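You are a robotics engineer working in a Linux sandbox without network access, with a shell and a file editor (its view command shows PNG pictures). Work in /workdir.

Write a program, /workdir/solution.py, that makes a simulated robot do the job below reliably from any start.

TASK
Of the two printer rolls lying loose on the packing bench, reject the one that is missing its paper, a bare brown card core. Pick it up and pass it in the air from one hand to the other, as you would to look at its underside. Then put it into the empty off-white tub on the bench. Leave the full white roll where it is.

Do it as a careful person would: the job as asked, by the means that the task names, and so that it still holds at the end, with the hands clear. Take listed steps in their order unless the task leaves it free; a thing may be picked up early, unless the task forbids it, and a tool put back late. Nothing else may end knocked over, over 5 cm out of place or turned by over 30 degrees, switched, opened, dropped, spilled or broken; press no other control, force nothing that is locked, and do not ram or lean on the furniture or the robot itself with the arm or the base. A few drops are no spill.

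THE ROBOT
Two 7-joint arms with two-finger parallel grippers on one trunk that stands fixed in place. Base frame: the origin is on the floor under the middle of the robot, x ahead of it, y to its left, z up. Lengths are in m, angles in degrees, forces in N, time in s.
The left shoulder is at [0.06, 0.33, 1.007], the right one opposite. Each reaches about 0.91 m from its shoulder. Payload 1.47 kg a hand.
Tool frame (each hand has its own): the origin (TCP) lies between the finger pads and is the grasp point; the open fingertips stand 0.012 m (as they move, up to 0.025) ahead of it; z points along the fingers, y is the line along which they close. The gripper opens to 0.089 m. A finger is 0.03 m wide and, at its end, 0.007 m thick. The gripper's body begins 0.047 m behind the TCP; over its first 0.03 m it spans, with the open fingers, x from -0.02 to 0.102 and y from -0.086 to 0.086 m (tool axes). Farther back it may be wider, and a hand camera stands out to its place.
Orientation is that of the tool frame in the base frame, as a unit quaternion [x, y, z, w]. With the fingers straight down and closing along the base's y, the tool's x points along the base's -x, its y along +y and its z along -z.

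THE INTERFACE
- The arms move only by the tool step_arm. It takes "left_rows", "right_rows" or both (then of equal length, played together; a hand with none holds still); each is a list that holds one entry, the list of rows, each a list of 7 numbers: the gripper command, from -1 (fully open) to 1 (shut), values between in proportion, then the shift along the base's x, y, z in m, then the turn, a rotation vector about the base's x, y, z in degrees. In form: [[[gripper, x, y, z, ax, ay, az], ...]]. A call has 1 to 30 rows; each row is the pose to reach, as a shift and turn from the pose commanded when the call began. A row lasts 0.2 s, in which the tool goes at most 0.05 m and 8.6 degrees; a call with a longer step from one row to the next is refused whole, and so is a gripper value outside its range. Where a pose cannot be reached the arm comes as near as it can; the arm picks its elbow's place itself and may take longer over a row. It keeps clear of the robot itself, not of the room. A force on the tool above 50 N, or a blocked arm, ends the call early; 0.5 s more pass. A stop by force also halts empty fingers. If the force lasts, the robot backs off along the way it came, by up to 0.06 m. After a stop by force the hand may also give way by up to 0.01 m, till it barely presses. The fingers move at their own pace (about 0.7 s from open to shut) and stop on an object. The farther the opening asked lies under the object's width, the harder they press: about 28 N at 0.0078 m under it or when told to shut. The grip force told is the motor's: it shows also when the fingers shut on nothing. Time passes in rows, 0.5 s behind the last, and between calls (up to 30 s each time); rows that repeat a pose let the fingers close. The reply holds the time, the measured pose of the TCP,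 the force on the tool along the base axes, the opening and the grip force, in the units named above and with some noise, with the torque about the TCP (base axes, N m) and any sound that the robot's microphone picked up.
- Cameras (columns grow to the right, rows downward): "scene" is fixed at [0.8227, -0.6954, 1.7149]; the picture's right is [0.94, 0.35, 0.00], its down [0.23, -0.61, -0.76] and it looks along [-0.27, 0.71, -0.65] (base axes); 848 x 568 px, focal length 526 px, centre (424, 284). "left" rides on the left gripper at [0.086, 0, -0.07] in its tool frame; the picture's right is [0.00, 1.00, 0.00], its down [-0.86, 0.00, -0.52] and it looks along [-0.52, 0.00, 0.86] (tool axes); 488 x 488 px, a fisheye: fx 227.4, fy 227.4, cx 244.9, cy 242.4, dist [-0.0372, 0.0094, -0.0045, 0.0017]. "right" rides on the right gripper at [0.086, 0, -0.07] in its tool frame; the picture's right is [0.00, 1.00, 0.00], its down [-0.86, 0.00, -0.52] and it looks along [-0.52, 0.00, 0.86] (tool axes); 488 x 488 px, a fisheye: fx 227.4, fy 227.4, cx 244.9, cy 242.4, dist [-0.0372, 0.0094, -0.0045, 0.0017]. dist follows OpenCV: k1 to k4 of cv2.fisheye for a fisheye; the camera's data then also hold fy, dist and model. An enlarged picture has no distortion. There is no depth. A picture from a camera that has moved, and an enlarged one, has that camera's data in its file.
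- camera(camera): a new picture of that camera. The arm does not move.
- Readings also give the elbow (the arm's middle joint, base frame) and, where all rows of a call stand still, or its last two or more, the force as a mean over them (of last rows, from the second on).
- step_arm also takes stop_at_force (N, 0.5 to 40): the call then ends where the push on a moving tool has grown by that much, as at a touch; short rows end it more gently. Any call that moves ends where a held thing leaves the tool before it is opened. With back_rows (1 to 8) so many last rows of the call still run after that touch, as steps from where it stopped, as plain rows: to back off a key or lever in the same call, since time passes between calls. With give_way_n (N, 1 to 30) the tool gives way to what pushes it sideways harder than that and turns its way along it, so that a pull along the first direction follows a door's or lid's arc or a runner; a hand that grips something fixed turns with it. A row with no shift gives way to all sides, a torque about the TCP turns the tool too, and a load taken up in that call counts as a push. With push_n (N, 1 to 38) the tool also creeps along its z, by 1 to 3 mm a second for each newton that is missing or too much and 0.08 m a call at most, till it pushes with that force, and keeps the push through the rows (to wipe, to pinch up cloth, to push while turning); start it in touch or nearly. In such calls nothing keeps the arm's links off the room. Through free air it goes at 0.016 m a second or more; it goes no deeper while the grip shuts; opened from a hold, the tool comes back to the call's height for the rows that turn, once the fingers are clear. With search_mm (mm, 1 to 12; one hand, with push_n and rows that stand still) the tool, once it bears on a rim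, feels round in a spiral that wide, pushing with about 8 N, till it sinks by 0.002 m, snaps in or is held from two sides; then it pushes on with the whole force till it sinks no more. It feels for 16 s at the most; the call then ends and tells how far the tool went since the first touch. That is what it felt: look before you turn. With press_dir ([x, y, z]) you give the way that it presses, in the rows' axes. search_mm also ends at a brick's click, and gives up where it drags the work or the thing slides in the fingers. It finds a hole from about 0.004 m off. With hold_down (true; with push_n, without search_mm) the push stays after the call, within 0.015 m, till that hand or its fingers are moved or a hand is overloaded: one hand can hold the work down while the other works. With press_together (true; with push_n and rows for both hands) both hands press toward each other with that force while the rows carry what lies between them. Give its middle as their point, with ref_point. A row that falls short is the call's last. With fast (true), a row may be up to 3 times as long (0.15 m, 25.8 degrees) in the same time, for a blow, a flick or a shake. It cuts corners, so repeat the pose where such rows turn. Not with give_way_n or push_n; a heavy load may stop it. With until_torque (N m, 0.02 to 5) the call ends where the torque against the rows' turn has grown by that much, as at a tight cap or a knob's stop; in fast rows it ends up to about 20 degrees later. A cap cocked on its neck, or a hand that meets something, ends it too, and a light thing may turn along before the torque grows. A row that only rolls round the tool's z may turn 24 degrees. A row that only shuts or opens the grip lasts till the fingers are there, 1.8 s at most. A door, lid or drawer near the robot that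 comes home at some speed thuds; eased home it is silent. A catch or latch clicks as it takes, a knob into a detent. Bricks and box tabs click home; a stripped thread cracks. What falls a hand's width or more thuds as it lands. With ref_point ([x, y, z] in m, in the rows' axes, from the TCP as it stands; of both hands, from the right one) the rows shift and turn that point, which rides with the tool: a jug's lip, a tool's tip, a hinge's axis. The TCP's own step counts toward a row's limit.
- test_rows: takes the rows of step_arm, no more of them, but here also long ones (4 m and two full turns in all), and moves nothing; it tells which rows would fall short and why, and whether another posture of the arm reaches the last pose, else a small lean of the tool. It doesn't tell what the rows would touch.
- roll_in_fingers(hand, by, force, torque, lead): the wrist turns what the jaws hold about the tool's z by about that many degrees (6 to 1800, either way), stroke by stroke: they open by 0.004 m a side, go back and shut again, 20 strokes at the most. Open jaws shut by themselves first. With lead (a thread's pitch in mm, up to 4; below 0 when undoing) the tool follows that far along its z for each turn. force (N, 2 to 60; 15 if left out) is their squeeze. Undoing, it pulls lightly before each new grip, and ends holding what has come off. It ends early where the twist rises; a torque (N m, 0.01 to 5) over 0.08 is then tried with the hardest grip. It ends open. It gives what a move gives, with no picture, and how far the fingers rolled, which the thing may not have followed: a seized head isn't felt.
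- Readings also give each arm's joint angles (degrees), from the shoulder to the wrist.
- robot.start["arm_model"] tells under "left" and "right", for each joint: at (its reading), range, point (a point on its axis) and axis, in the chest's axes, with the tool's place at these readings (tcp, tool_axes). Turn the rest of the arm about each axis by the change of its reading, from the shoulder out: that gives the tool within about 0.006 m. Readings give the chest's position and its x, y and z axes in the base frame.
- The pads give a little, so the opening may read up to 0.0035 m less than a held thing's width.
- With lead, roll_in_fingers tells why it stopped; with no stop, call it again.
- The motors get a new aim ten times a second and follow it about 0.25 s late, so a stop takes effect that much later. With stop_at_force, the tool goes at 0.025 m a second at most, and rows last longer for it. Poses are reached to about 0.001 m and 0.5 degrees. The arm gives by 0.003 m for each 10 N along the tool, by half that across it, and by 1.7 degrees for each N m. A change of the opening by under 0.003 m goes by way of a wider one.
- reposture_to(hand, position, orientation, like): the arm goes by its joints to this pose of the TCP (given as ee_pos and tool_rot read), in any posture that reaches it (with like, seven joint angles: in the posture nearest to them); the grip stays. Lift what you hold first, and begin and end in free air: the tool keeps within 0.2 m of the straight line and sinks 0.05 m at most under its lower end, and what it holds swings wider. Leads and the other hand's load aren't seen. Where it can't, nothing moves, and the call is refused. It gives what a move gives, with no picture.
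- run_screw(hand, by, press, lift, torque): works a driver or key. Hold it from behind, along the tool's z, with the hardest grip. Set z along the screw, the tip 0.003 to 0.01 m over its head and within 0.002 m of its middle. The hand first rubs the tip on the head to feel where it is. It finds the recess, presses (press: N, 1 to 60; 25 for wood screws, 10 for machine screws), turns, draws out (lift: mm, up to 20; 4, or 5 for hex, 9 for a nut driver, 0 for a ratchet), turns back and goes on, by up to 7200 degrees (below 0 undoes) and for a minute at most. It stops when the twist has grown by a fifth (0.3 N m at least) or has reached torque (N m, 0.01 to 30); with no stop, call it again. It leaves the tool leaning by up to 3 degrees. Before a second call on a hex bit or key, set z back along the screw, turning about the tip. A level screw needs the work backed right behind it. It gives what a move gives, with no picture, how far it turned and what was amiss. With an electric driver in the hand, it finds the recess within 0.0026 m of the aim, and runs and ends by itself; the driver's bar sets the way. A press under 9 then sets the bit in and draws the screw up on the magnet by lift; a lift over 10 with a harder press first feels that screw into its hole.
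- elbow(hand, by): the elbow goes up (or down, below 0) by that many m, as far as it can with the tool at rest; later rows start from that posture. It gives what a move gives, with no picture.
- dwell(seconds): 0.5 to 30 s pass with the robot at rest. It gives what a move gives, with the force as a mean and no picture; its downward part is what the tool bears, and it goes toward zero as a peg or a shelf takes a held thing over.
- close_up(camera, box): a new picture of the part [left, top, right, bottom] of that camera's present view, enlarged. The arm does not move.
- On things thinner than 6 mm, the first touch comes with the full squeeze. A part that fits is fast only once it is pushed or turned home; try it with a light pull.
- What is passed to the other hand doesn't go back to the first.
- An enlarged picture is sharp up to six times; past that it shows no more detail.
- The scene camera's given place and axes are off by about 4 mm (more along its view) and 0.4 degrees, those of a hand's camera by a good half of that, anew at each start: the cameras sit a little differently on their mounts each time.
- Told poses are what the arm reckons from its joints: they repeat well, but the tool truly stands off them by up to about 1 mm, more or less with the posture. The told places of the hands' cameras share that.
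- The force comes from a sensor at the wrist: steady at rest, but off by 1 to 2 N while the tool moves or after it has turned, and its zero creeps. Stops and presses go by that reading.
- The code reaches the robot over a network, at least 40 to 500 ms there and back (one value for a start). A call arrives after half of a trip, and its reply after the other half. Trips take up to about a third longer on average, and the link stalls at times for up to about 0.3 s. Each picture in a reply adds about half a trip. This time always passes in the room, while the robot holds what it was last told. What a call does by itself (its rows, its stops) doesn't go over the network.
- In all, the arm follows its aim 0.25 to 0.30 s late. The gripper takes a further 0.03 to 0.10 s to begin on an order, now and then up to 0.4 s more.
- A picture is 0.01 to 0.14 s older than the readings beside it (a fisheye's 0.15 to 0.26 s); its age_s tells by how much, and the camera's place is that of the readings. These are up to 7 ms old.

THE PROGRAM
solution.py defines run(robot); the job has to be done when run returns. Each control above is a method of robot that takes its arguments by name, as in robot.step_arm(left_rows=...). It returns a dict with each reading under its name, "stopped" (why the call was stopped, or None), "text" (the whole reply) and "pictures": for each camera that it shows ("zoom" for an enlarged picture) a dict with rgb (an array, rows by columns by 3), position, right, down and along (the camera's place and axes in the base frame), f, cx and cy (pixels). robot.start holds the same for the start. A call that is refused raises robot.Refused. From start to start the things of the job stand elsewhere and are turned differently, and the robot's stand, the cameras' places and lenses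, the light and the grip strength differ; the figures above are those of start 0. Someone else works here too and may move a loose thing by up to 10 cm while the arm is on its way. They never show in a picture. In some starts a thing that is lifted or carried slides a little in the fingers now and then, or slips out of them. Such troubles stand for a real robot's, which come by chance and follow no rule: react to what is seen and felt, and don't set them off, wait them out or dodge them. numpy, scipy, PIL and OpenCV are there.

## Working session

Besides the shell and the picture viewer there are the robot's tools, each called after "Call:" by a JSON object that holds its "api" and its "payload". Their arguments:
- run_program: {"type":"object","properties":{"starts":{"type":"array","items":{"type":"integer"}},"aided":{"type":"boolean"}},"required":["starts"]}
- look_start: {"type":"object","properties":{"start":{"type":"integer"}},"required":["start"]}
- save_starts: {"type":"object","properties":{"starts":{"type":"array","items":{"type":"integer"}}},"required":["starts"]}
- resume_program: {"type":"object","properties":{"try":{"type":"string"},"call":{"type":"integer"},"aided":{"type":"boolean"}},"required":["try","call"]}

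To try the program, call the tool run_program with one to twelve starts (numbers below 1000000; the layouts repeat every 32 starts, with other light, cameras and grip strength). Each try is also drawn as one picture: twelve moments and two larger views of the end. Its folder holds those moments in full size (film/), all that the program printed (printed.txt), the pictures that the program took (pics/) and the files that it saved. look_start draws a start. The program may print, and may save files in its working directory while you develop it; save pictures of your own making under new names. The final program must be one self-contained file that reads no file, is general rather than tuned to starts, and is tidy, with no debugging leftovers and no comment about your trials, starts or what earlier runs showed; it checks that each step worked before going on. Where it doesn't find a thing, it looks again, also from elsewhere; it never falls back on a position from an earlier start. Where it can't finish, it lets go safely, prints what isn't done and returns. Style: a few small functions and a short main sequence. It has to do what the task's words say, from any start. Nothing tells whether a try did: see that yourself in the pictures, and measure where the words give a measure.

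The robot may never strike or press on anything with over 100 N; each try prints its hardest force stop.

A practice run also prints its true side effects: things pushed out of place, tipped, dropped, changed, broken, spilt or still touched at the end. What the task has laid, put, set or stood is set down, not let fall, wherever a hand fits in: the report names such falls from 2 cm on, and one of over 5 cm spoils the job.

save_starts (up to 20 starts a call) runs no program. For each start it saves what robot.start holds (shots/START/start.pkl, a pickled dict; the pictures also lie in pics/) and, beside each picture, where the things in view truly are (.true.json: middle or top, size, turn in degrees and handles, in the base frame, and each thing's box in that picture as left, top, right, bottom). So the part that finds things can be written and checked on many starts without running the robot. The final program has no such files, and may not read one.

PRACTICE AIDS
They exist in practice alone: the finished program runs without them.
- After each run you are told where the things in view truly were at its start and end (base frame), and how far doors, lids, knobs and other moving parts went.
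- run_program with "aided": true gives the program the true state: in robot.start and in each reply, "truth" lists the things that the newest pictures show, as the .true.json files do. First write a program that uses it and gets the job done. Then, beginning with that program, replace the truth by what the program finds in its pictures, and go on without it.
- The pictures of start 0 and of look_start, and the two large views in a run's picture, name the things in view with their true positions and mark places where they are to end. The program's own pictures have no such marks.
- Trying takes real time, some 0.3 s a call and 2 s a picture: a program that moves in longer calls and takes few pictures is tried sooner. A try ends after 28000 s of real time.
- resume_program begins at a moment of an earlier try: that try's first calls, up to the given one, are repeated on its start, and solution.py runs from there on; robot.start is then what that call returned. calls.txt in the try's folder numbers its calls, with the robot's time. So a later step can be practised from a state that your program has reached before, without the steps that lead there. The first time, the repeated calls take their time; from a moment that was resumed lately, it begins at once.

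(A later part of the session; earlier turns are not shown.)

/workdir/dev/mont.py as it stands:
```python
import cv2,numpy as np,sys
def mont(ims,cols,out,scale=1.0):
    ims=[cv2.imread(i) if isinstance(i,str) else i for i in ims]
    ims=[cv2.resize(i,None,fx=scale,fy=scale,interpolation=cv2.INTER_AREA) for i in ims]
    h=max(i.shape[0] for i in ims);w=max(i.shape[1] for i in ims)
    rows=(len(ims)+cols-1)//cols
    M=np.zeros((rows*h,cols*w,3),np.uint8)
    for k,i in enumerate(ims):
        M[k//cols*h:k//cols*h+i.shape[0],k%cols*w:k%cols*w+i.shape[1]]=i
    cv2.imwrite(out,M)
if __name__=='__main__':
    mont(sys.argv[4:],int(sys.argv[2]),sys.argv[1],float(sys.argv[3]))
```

View /workdir/dev/a.png

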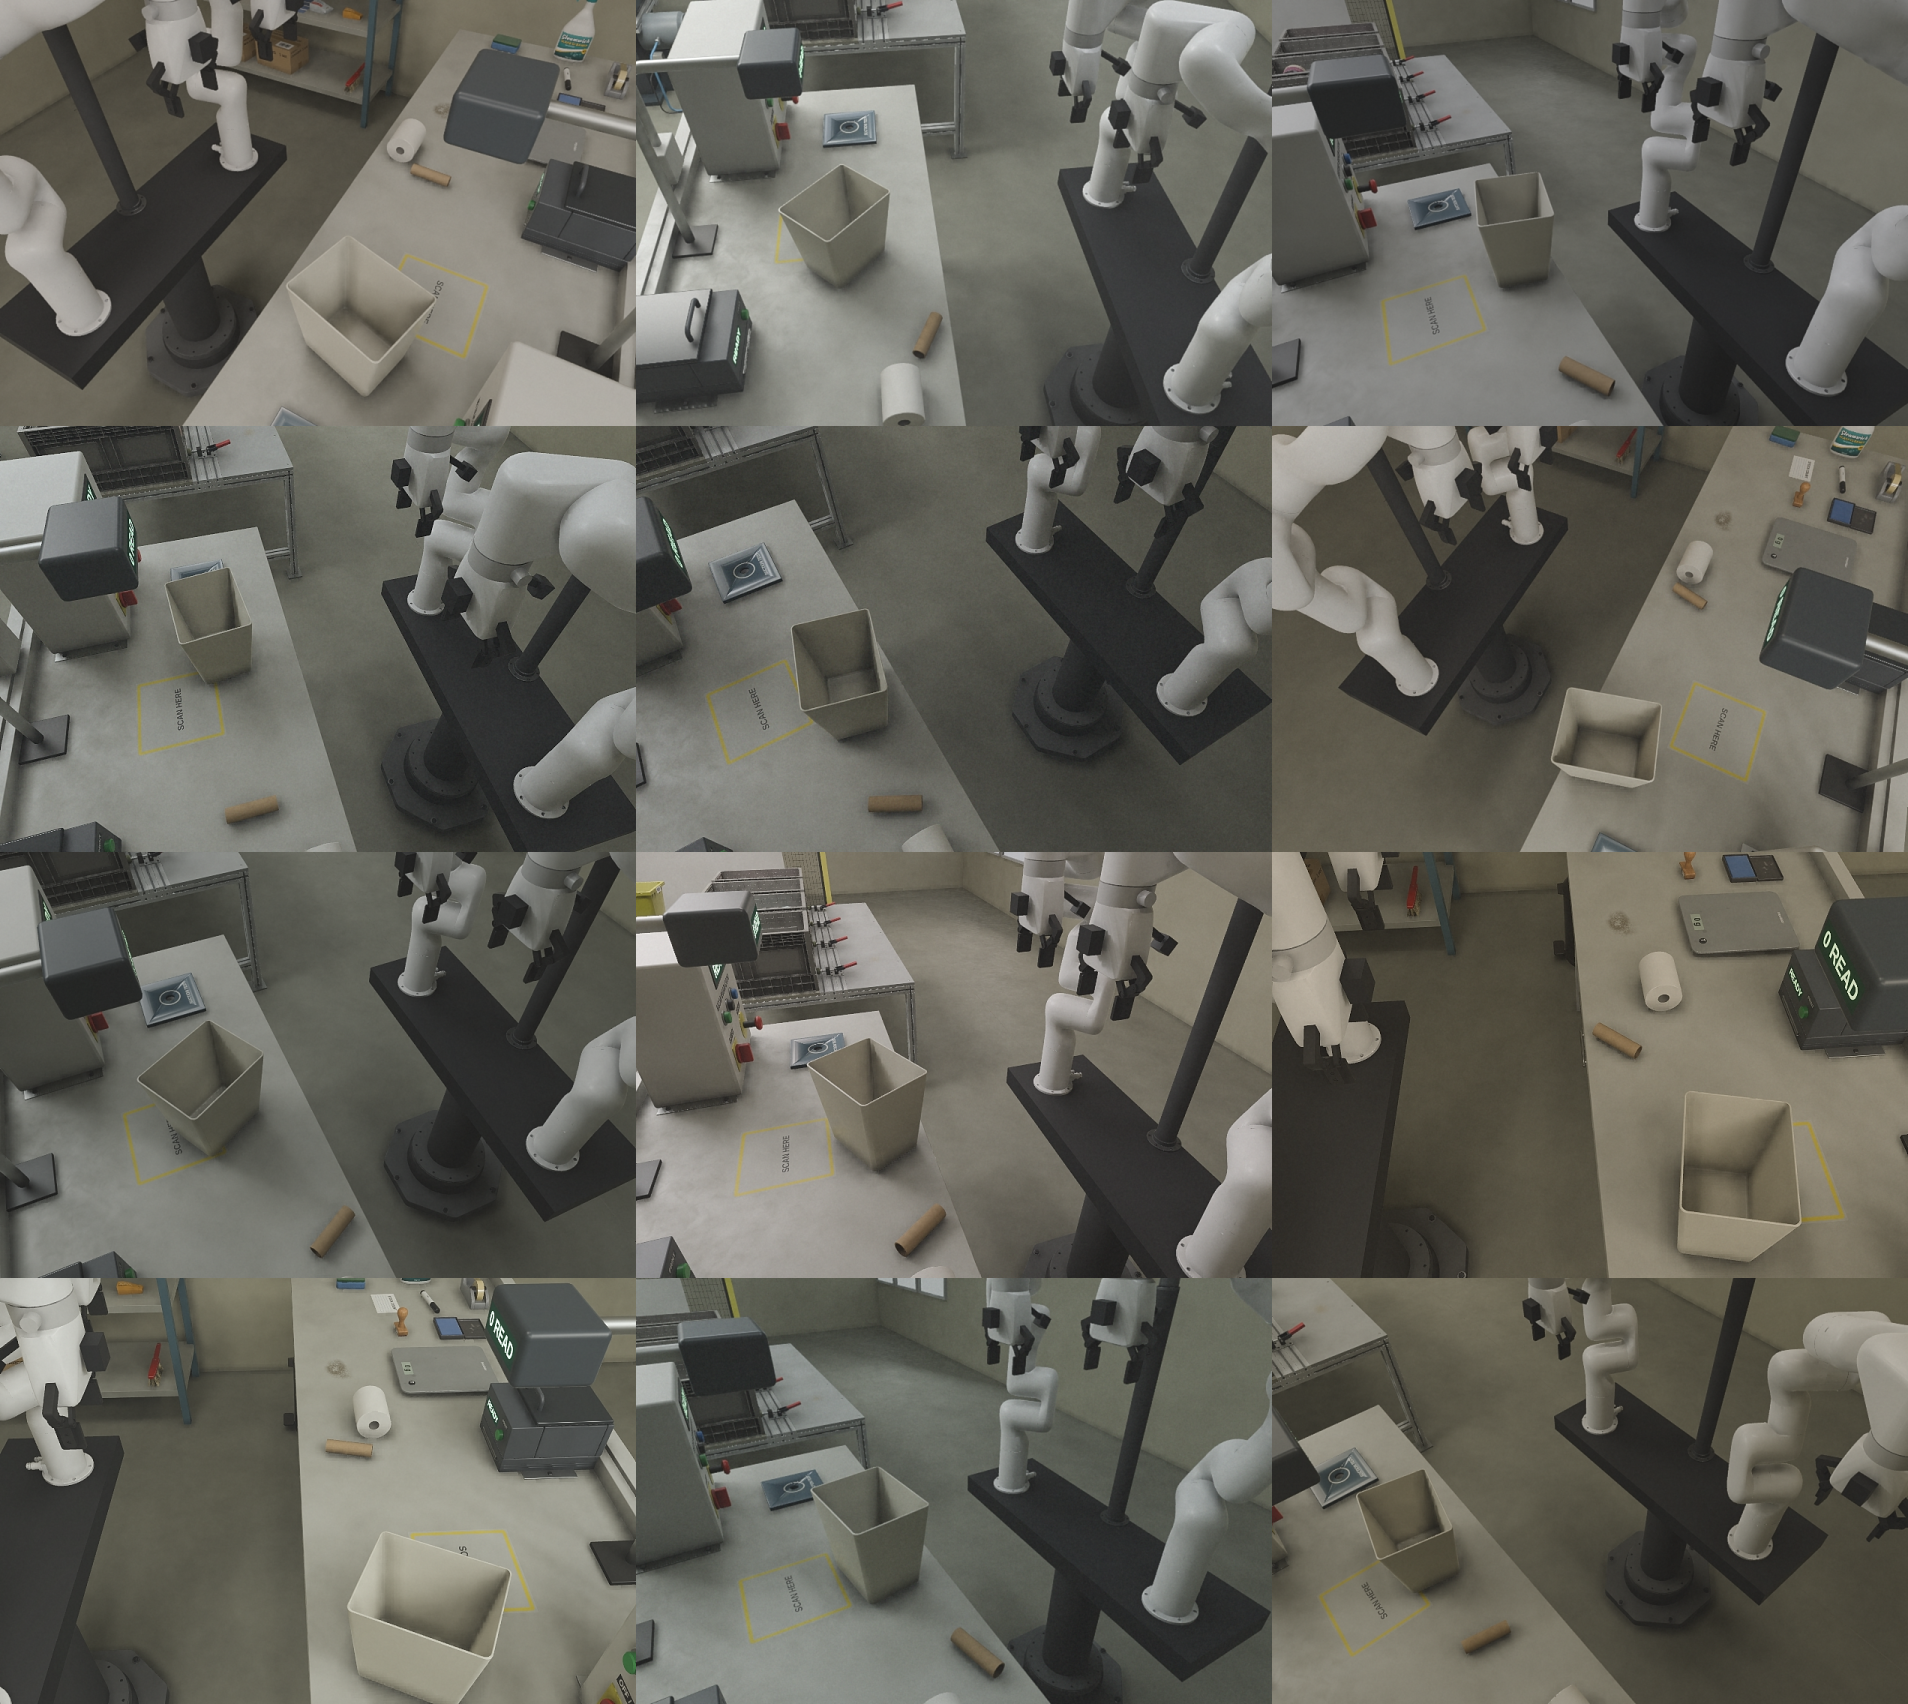

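View /workdir/dev/b.png

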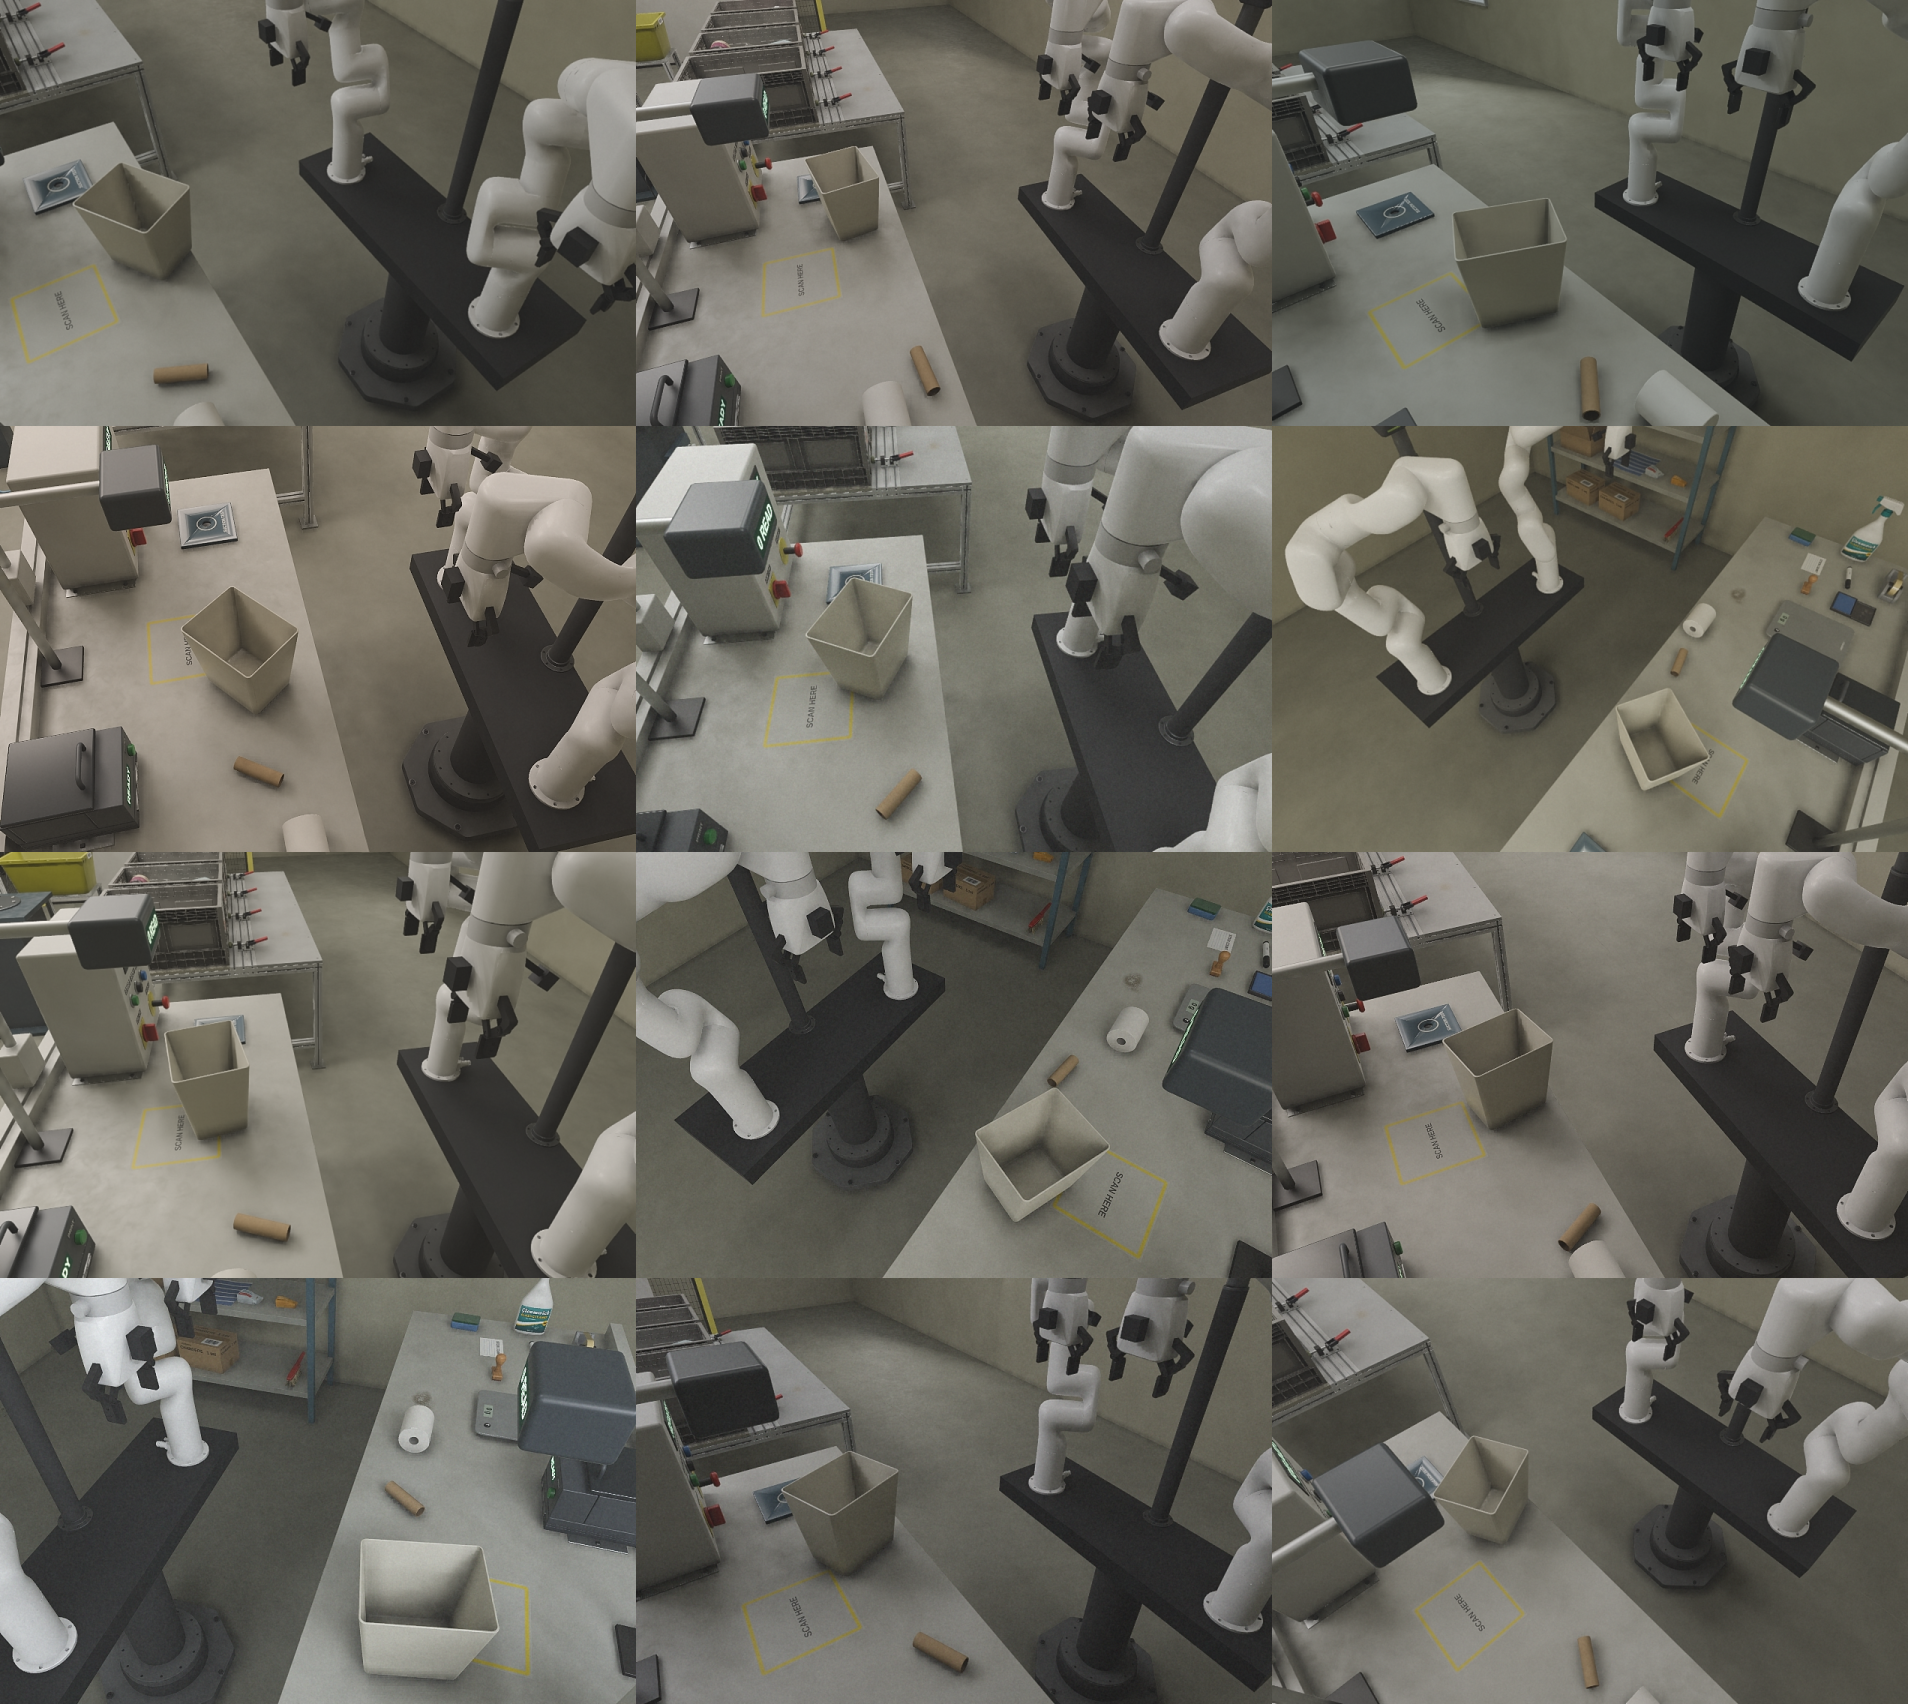

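```bash
cd /workdir; python3 -c "
import pickle,json,os,numpy as np
for i in sorted(map(int,os.listdir('shots'))):
    t=json.load(open(f'shots/{i}/pics/000_scene.true.json'))['things']
    s=pickle.load(open(f'shots/{i}/start.pkl','rb'))
    c,u=t
    dc=np.hypot(c['centre'][0]-.06,c['centre'][1]-.33);du=np.hypot(u['centre'][0]-.06,u['centre'][1]+.33)
    print(i,c['centre'],c['size'][0],c['yaw'],'%.3f'%dc,u['centre'],u['size'],u['yaw'],'%.3f'%du, np.round(s['left_ee_pos'],2),np.round(s['right_ee_pos'],2),int(s['pictures']['scene']['f']),s['pictures']['left'].get('model'),int(s['pictures']['left']['f']))
"
cat > solution.py <<'E'
import numpy as np, pickle
def run(robot):
    s=robot.start
    out=[]
    def shot(cam,box=None):
        r=robot.camera(camera=cam) if box is None else robot.close_up(camera=cam,box=box)
        out.append(r); return r
    def proj(p,P):
        d=np.array(P)-p['position']; z=d@p['along']
        return p['cx']+p['f']*(d@p['right'])/z, p['cy']+p['f']*(d@p['down'])/z
    sc=s['pictures']['scene']
    r=robot.reposture_to(hand='right',position=[0.5,-0.2,1.2],orientation=[0,1,0,0])
    print(r['text'])
    def zoom(r):
        u,v=proj(sc,np.array(r['right_ee_pos'])+[0,0,0.1])
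        z=shot('scene',[int(u-120),int(v-120),int(u+120),int(v+120)]); print(z['text']); print(z.keys())
    zoom(r)
    for k in range(3):
        rows=[[-1 if k<1 else 0.3,0,0,0,0,0,-45*(i+1)/6] for i in range(6)]
        r=robot.step_arm(right_rows=[rows]); print(r['text']); print(r.keys(), r['pictures'].keys())
        out.append(r)
        zoom(r)
    print(robot.test_rows(right_rows=[[[0,0.1,0,0,0,0,0],[0,0.3,0,0,0,0,0],[0,0.4,0,0,0,0,0]]]))
    pickle.dump(out,open('out.pkl','wb'))
E
```

```text
0 [0.829, 0.23, 0.895] 0.104 58.0 0.775 [0.749, -0.226, 0.98] [0.2, 0.16, 0.2] -152.0 0.697 [0.27 0.53 1.3 ] [ 0.3  -0.11  1.27] 525 fisheye 227
1 [0.681, 0.368, 0.895] 0.104 -4.0 0.622 [0.707, -0.176, 0.98] [0.2, 0.16, 0.2] 163.0 0.665 [0.35 0.18 1.27] [ 0.32 -0.06  1.27] 602 fisheye 227
2 [0.655, 0.206, 0.895] 0.104 63.0 0.608 [0.832, -0.048, 0.98] [0.2, 0.16, 0.2] 45.0 0.822 [0.28 0.16 1.32] [ 0.31 -0.08  1.27] 780 fisheye 227
3 [0.579, 0.195, 0.895] 0.104 -56.0 0.536 [0.582, -0.175, 0.98] [0.2, 0.16, 0.2] 78.0 0.545 [0.29 0.13 1.27] [ 0.29 -0.14  1.27] 547 fisheye 227
4 [0.732, 0.232, 0.895] 0.104 0.0 0.679 [0.74, -0.183, 0.98] [0.2, 0.16, 0.2] -84.0 0.696 [0.34 0.19 1.27] [ 0.3  -0.12  1.27] 569 fisheye 227
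5 [0.834, 0.248, 0.895] 0.104 151.0 0.778 [0.814, -0.004, 0.98] [0.2, 0.16, 0.2] -104.0 0.821 [0.28 0.15 1.32] [ 0.31 -0.08  1.27] 620 fisheye 227
6 [0.714, 0.194, 0.895] 0.104 -16.0 0.668 [0.683, -0.334, 0.98] [0.2, 0.16, 0.2] -165.0 0.623 [0.31 0.08 1.27] [ 0.28 -0.15  1.31] 541 fisheye 227
7 [0.675, 0.347, 0.895] 0.104 -152.0 0.615 [0.808, 0.006, 0.98] [0.2, 0.16, 0.2] -150.0 0.820 [0.27 0.17 1.3 ] [ 0.31 -0.06  1.27] 646 fisheye 227
8 [0.625, 0.185, 0.895] 0.104 34.0 0.583 [0.667, -0.081, 0.98] [0.2, 0.16, 0.2] 118.0 0.656 [0.3  0.12 1.27] [ 0.3  -0.11  1.27] 572 fisheye 227
9 [0.665, 0.16, 0.895] 0.104 138.0 0.628 [0.79, -0.217, 0.98] [0.2, 0.16, 0.2] -102.0 0.739 [0.29 0.14 1.27] [ 0.29 -0.14  1.27] 780 fisheye 227
10 [0.765, 0.198, 0.895] 0.104 -14.0 0.717 [0.824, -0.336, 0.98] [0.2, 0.16, 0.2] -26.0 0.764 [0.31 0.1  1.27] [ 0.35 -0.17  1.27] 780 fisheye 227
11 [0.609, 0.32, 0.895] 0.104 104.0 0.549 [0.685, 0.028, 0.98] [0.2, 0.16, 0.2] 99.0 0.720 [0.26 0.19 1.31] [ 0.32 -0.05  1.27] 581 fisheye 227
12 [0.808, 0.151, 0.895] 0.104 168.0 0.769 [0.811, -0.121, 0.98] [0.2, 0.16, 0.2] 79.0 0.780 [0.27 0.54 1.27] [ 0.35 -0.17  1.27] 649 fisheye 227
13 [0.795, 0.142, 0.895] 0.104 -26.0 0.759 [0.735, -0.203, 0.98] [0.2, 0.16, 0.2] -57.0 0.687 [0.28 0.52 1.27] [ 0.34 -0.19  1.27] 687 fisheye 227
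14 [0.768, 0.265, 0.895] 0.104 96.0 0.711 [0.846, -0.297, 0.98] [0.2, 0.16, 0.2] 101.0 0.787 [0.3  0.11 1.27] [ 0.3  -0.12  1.27] 524 fisheye 227
15 [0.78, 0.206, 0.895] 0.104 51.0 0.731 [0.753, -0.063, 0.98] [0.2, 0.16, 0.2] -25.0 0.743 [0.35 0.18 1.27] [ 0.31 -0.07  1.27] 579 fisheye 227
16 [0.737, 0.222, 0.895] 0.104 -35.0 0.686 [0.726, -0.018, 0.98] [0.2, 0.16, 0.2] 129.0 0.735 [0.34 0.19 1.27] [ 0.31 -0.07  1.3 ] 780 fisheye 227
17 [0.613, 0.138, 0.895] 0.104 45.0 0.585 [0.665, -0.191, 0.98] [0.2, 0.16, 0.2] 62.0 0.621 [0.3  0.11 1.3 ] [ 0.3  -0.11  1.27] 564 fisheye 227
18 [0.785, 0.211, 0.895] 0.104 101.0 0.735 [0.872, -0.122, 0.98] [0.2, 0.16, 0.2] 148.0 0.838 [0.26 0.54 1.27] [ 0.3  -0.12  1.27] 448 fisheye 227
19 [0.683, 0.243, 0.895] 0.104 156.0 0.629 [0.771, -0.099, 0.98] [0.2, 0.16, 0.2] 100.0 0.748 [0.33 0.21 1.27] [ 0.3  -0.11  1.3 ] 571 fisheye 227
20 [0.732, 0.189, 0.895] 0.104 -99.0 0.687 [0.794, -0.126, 0.98] [0.2, 0.16, 0.2] -115.0 0.762 [0.35 0.18 1.27] [ 0.29 -0.13  1.27] 557 fisheye 227
21 [0.703, 0.162, 0.895] 0.104 29.0 0.665 [0.717, -0.242, 0.98] [0.2, 0.16, 0.2] 12.0 0.663 [0.31 0.09 1.27] [ 0.29 -0.13  1.27] 780 fisheye 227
22 [0.729, 0.161, 0.895] 0.104 -38.0 0.690 [0.794, -0.198, 0.98] [0.2, 0.16, 0.2] -169.0 0.746 [0.3  0.11 1.3 ] [ 0.3  -0.12  1.27] 658 fisheye 227
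23 [0.767, 0.133, 0.895] 0.104 116.0 0.734 [0.791, -0.232, 0.98] [0.2, 0.16, 0.2] -157.0 0.738 [0.31 0.09 1.3 ] [ 0.29 -0.13  1.27] 575 fisheye 227
32 [0.829, 0.23, 0.895] 0.104 58.0 0.775 [0.749, -0.226, 0.98] [0.2, 0.16, 0.2] -152.0 0.697 [0.35 0.18 1.27] [ 0.3  -0.12  1.27] 539 fisheye 227
33 [0.681, 0.368, 0.895] 0.104 -4.0 0.622 [0.707, -0.176, 0.98] [0.2, 0.16, 0.2] 163.0 0.665 [0.25 0.56 1.27] [ 0.31 -0.09  1.27] 597 fisheye 227
34 [0.655, 0.206, 0.895] 0.104 63.0 0.608 [0.832, -0.048, 0.98] [0.2, 0.16, 0.2] 45.0 0.822 [0.34 0.2  1.27] [ 0.3  -0.12  1.27] 724 fisheye 227
35 [0.579, 0.195, 0.895] 0.104 -56.0 0.536 [0.582, -0.175, 0.98] [0.2, 0.16, 0.2] 78.0 0.545 [0.29 0.14 1.29] [ 0.3  -0.11  1.27] 780 fisheye 227
36 [0.732, 0.232, 0.895] 0.104 0.0 0.679 [0.74, -0.183, 0.98] [0.2, 0.16, 0.2] -84.0 0.696 [0.3  0.12 1.27] [ 0.3  -0.1   1.27] 544 fisheye 227
37 [0.834, 0.248, 0.895] 0.104 151.0 0.778 [0.814, -0.004, 0.98] [0.2, 0.16, 0.2] -104.0 0.821 [0.35 0.18 1.27] [ 0.31 -0.06  1.3 ] 780 fisheye 227
38 [0.714, 0.194, 0.895] 0.104 -16.0 0.668 [0.683, -0.334, 0.98] [0.2, 0.16, 0.2] -165.0 0.623 [0.29 0.51 1.27] [ 0.34 -0.2   1.27] 435 fisheye 227
39 [0.675, 0.347, 0.895] 0.104 -152.0 0.615 [0.808, 0.006, 0.98] [0.2, 0.16, 0.2] -150.0 0.820 [0.27 0.17 1.31] [ 0.32 -0.03  1.27] 614 fisheye 227
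40 [0.625, 0.185, 0.895] 0.104 34.0 0.583 [0.667, -0.081, 0.98] [0.2, 0.16, 0.2] 118.0 0.656 [0.33 0.21 1.27] [ 0.31 -0.07  1.27] 616 fisheye 227
41 [0.665, 0.16, 0.895] 0.104 138.0 0.628 [0.79, -0.217, 0.98] [0.2, 0.16, 0.2] -102.0 0.739 [0.31 0.08 1.3 ] [ 0.3  -0.11  1.3 ] 759 fisheye 227
42 [0.765, 0.198, 0.895] 0.104 -14.0 0.717 [0.824, -0.336, 0.98] [0.2, 0.16, 0.2] -26.0 0.764 [0.3  0.11 1.27] [ 0.35 -0.18  1.27] 619 fisheye 227
43 [0.609, 0.32, 0.895] 0.104 104.0 0.549 [0.685, 0.028, 0.98] [0.2, 0.16, 0.2] 99.0 0.720 [0.3  0.25 1.27] [ 0.32 -0.04  1.27] 577 fisheye 227
44 [0.808, 0.151, 0.895] 0.104 168.0 0.769 [0.811, -0.121, 0.98] [0.2, 0.16, 0.2] 79.0 0.780 [0.35 0.18 1.27] [ 0.31 -0.09  1.3 ] 618 fisheye 227
45 [0.795, 0.142, 0.895] 0.104 -26.0 0.759 [0.735, -0.203, 0.98] [0.2, 0.16, 0.2] -57.0 0.687 [0.29 0.13 1.27] [ 0.29 -0.14  1.27] 603 fisheye 227
46 [0.768, 0.265, 0.895] 0.104 96.0 0.711 [0.846, -0.297, 0.98] [0.2, 0.16, 0.2] 101.0 0.787 [0.3 0.1 1.3] [ 0.3  -0.12  1.27] 738 fisheye 227
47 [0.78, 0.206, 0.895] 0.104 51.0 0.731 [0.753, -0.063, 0.98] [0.2, 0.16, 0.2] -25.0 0.743 [0.27 0.18 1.3 ] [ 0.31 -0.09  1.27] 597 fisheye 227
```

Call:
{"api": "run_program", "payload": {"starts": [0], "aided": true}}

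```text
start 0: the program ran to its end; ended at 9 s after 9 calls; force stops 0; side effects: none; picture: runs/003_start0/film.png
truly, at the start (base frame, m): spent card core middle [0.829, 0.23, 0.895], turned 58.0 degrees; white tub middle [0.749, -0.226, 0.98], turned -152.0 degrees
truly, at the end (base frame, m): spent card core middle [0.829, 0.23, 0.895], turned 58.0 degrees; white tub middle [0.749, -0.226, 0.98], turned -152.0 degrees
e', 'left_joint angles', 'left_elbow', 'right_ee_pos', 'right_tool_rot', 'right_contact_force', 'right_ft_torque', 'right_finger_gap', 'right_finger_force', 'right_joint angles', 'right_elbow', "right joints allow a turn about the tool's z of", 'chest position', 'chest axes', 'truth', 'pictures']) dict_keys([])
2.37 times; it has an f, cx and cy of its own
dict_keys(['stopped', 'text', '2.37 times; it has an f, cx and cy of its own', 'truth', 'pictures'])
time_s: 8.8
left_ee_pos: [0.2746, 0.5305, 1.3015]
left_tool_rot: [0.0, 1.0, 0.0, 0.0]
left_contact_force: [-0.1, 0.0, 0.0]
left_ft_torque: [0.01, -0.01, 0.0]
left_finger_gap: 0.0887
left_finger_force: 0.0
left_joint angles: [-37.8, -16.6, -3.4, 75.0, -1.1, 121.7, 138.3]
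left_elbow: [0.0322, 0.312, 1.3032]
right_ee_pos: [0.4998, -0.2002, 1.2002]
right_tool_rot: [0.924, 0.384, -0.001, 0.0]
right_contact_force: [-1.2, -2.4, -0.5]
right_ft_torque: [0.34, -0.2, -0.03]
right_finger_gap: 0.0307
right_finger_force: 0.1
right_joint angles: [21.3, 2.5, -5.1, 75.0, 0.2, 102.6, -28.9]
right_elbow: [0.122, -0.311, 1.297]
right joints allow a turn about the tool's z of: [200.0, -140.0]
chest position: [-0.0001, -0.0, 1.007]
chest axes: [[1.0, 0.0, 0.0], [0.0, 1.0, 0.0], [0.0, 0.0, 1.0]]
dict_keys(['stopped', 'text', 'time_s', 'left_ee_pos', 'left_tool_rot', 'left_contact_force', 'left_ft_torque', 'left_finger_gap', 'left_finger_force', 'left_joint angles', 'left_elbow', 'right_ee_pos', 'right_tool_rot', 'right_contact_force', 'right_ft_torque', 'right_finger_gap', 'right_finger_force', 'right_joint angles', 'right_elbow', "right joints allow a turn about the tool's z of", 'chest position', 'chest axes', 'truth', 'pictures']) dict_keys([])
2.37 times; it has an f, cx and cy of its own
dict_keys(['stopped', 'text', '2.37 times; it has an f, cx and cy of its own', 'truth', 'pictures'])
{'stopped': None, 'text': 'right hand would fall short: row 2, 3 (row 2: the arm is stretched; short by 0.201 m and 0.0 degrees; no clear posture reaches the last pose from here)', 'right hand would fall short': 'row 2, 3 (row 2: the arm is stretched; short by 0.201 m and 0.0 degrees; no clear posture reaches the last pose from here)', 'truth': [{'name': 'spent card core', 'centre': [0.829, 0.23, 0.895], 'size': [0.104, 0.029, 0.029], 'yaw': 58.0, 'tilt': 17, 'foot_top_z': [0.876, 0.913]}, {'name': 'white tub', 'centre': [0.749, -0.226, 0.98], 'size': [0.2, 0.16, 0.2], 'yaw': -152.0, 'tilt': 0, 'foot_top_z': [0.88, 1.08]}], 'pictures': {}}
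```

```bash
cd /workdir; ls -R runs/003_start0 | head -40; cat runs/003_start0/calls.txt | cut -c1-200; python3 dev/mont.py dev/a.png 2 1 runs/003_start0/pics/*zoom*.png
```

```text
runs/003_start0:
calls.txt
film
film.png
out.pkl
pics
printed.txt
solution.py

runs/003_start0/film:
00_0s.png
01_0s.png
02_0s.png
03_7s.png
04_7s.png
05_7s.png
06_7s.png
07_7s.png
08_7s.png
09_9s.png
10_9s.png
11_9s.png

runs/003_start0/pics:
000_left.json
000_left.png
000_right.json
000_right.png
000_scene.json
000_scene.png
002_zoom.json
002_zoom.png
004_zoom.json
004_zoom.png
007_zoom.json
007_zoom.png
009_zoom.json
009_zoom.png
1 2.1 s reposture_to
2 2.2 s close_up
3 4.9 s step_arm
4 4.9 s close_up
5 6.8 s step_arm
6 6.9 s close_up
7 8.8 s step_arm
8 8.8 s close_up
9 9.0 s test_rows
```

View /workdir/dev/a.png

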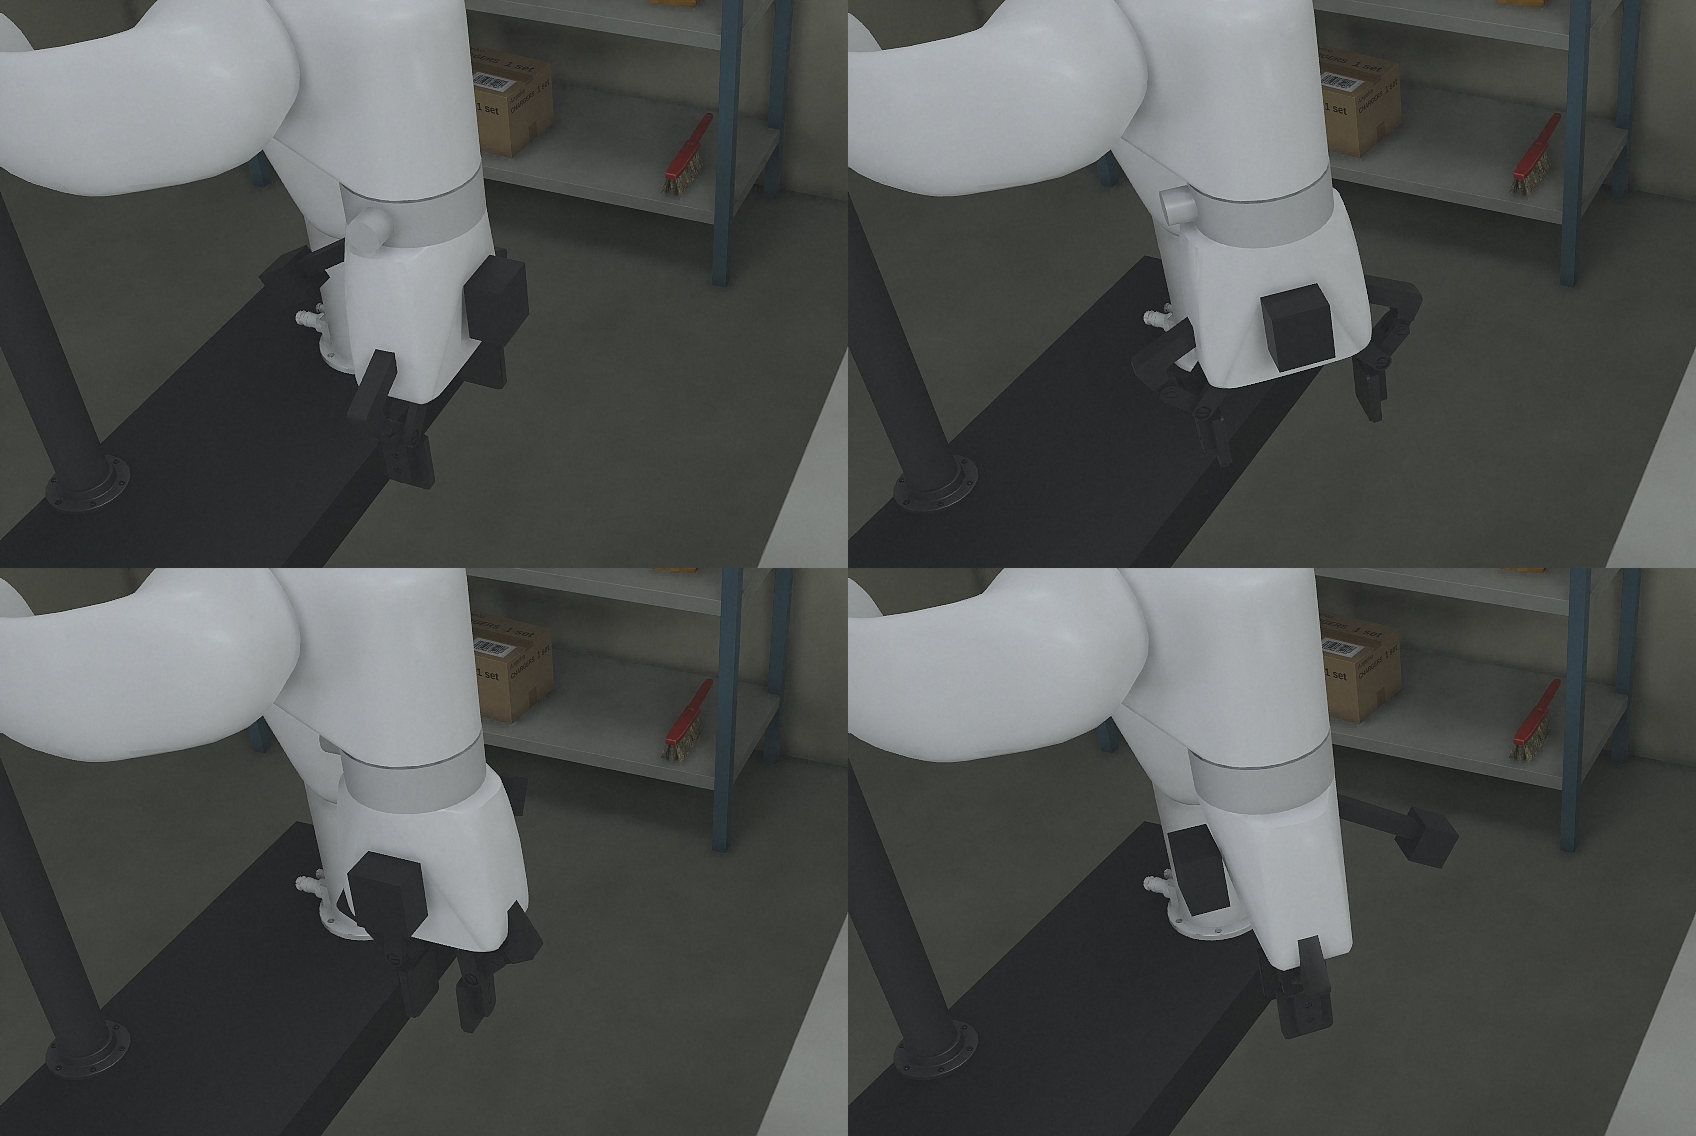

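```bash
cd /workdir; cat > solution.py <<'E'
import numpy as np, pickle
from scipy.spatial.transform import Rotation as Ro
def run(robot):
    s=robot.start
    out=[]
    def proj(p,P):
        d=np.array(P)-p['position']; z=d@p['along']
        return p['cx']+p['f']*(d@p['right'])/z, p['cy']+p['f']*(d@p['down'])/z
    sc=s['pictures']['scene']
    P=np.array([0.72,-0.1,1.28])
    v=P-[0.06,0,0]-sc['position']; v/=np.linalg.norm(v)
    z=np.array([1.,0,0]); z-=v*(z@v); z/=np.linalg.norm(z)
    x=v; y=np.cross(z,x)
    R=np.c_[x,y,z]
    r=robot.reposture_to(hand='right',position=list(P),orientation=list(Ro.from_matrix(R).as_quat()))
    def zoom(r):
        u,w=proj(sc,np.array(r['right_ee_pos'])-0.12*z)
        zz=robot.close_up(camera='scene',box=[int(u-135),int(w-90),int(u+135),int(w+90)])
        out.append((r,zz))
    zoom(r)
    r=robot.step_arm(right_rows=[[[0.33,0,0,0,0,0,0]]]); zoom(r)
    r=robot.step_arm(right_rows=[[[0.33,0,0,0,*(z*90*(i+1)/12)] for i in range(12)]]); zoom(r)
    print(r['text'])
    a=robot.close_up(camera='scene',box=[380,350,620,530]); b=robot.close_up(camera='scene',box=[500,220,640,340])
    c=robot.close_up(camera='right',box=[144,144,344,344]); print(c['text'], {k:v for k,v in c['pictures']['zoom'].items() if k!='rgb'})
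    c=robot.close_up(camera='right',box=[44,44,444,444]); print(c['text'], {k:v for k,v in c['pictures']['zoom'].items() if k!='rgb'})
    pickle.dump(out,open('out.pkl','wb'))
E
```

```text
(no output)
```

Call:
{"api": "run_program", "payload": {"starts": [0], "aided": true}}

```text
start 0: the program ran to its end; ended at 8 s after 10 calls; force stops 0; side effects: none; picture: runs/004_start0/film.png
truly, at the start (base frame, m): spent card core middle [0.829, 0.23, 0.895], turned 58.0 degrees; white tub middle [0.749, -0.226, 0.98], turned -152.0 degrees
truly, at the end (base frame, m): spent card core middle [0.829, 0.23, 0.895], turned 58.0 degrees; white tub middle [0.749, -0.226, 0.98], turned -152.0 degrees
time_s: 7.5
left_ee_pos: [0.2746, 0.5305, 1.3015]
left_tool_rot: [0.0, 1.0, 0.0, 0.0]
left_contact_force: [0.2, 0.1, 0.2]
left_ft_torque: [-0.01, 0.02, 0.0]
left_finger_gap: 0.0887
left_finger_force: 0.0
left_joint angles: [-37.8, -16.6, -3.4, 75.0, -1.1, 121.7, 138.3]
left_elbow: [0.0322, 0.312, 1.3032]
right_ee_pos: [0.7201, -0.1003, 1.2795]
right_tool_rot: [0.692, 0.29, 0.645, 0.145]
right_contact_force: [-1.3, -1.6, -0.2]
right_ft_torque: [0.01, -0.06, 0.19]
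right_finger_gap: 0.0296
right_finger_force: 0.0
right_joint angles: [4.5, 9.2, 11.5, 88.8, -96.7, 6.0, 60.2]
right_elbow: [0.156, -0.312, 1.2879]
right joints allow a turn about the tool's z of: [110.0, -230.0]
chest position: [-0.0001, -0.0, 1.007]
chest axes: [[1.0, 0.0, 0.0], [0.0, 1.0, 0.0], [0.0, 0.0, 1.0]]
2.07 times; it has an f, cx and cy of its own {'position': array([ 0.6511, -0.0614,  1.3584]), 'right': array([ 0.2146, -0.7888,  0.576 ]), 'down': array([-0.506 , -0.5943, -0.6252]), 'along': array([ 0.8354, -0.1574, -0.5267]), 'f': 471.3, 'cx': 246.3, 'cy': 239.4, 'age_s': 0.239}
0.50 times; it has an f, cx and cy of its own {'position': array([ 0.6511, -0.0614,  1.3584]), 'right': array([ 0.2146, -0.7887,  0.5762]), 'down': array([-0.5059, -0.5944, -0.6251]), 'along': array([ 0.8354, -0.1575, -0.5266]), 'f': 113.8, 'cx': 243.8, 'cy': 243.8, 'age_s': 0.245}
```

```bash
cd /workdir; cat > dev/grid.py <<'E'
import pickle,cv2,numpy as np
from scipy.spatial.transform import Rotation as Ro
from mont import mont
out=pickle.load(open('runs/004_start0/out.pkl','rb'))
ims=[]
for k,(r,z) in enumerate(out):
    p=z['pictures']['zoom']; im=(255*(p['rgb'][...,::-1]/255.)**0.55).astype(np.uint8).copy()
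    R=Ro.from_quat(r['right_tool_rot']).as_matrix(); T=np.array(r['right_ee_pos'])
    def pr(q):
        d=T+R@np.array(q)-p['position']; zz=d@p['along']
        return int(p['cx']+p['f']*(d@p['right'])/zz), int(p['cy']+p['f']*(d@p['down'])/zz)
    e=(lambda a,b:[0,a,b]) if k<2 else (lambda a,b:[a,0,b])
    for a in np.arange(-0.1,0.121,0.02):
        cv2.line(im,pr(e(a,-0.24)),pr(e(a,0.04)),(0,255,0) if abs(a)>1e-6 else (0,0,255),1)
        cv2.putText(im,'%d'%round(a*100),pr(e(a,0.04)),0,0.4,(0,255,255))
    for b in np.arange(-0.24,0.041,0.02):
        cv2.line(im,pr(e(-.1,b)),pr(e(.12,b)),(0,255,0) if abs(b)>1e-6 else (0,0,255),1)
        cv2.putText(im,'%d'%round(b*100),pr(e(.07,b)),0,0.4,(0,255,255))
    ims.append(im)
import glob
f=sorted(glob.glob('runs/004_start0/pics/*zoom.png'))
mont(ims+f[3:6],2,'dev/a.png')
E
python3 dev/grid.py
```

```text
(no output)
```

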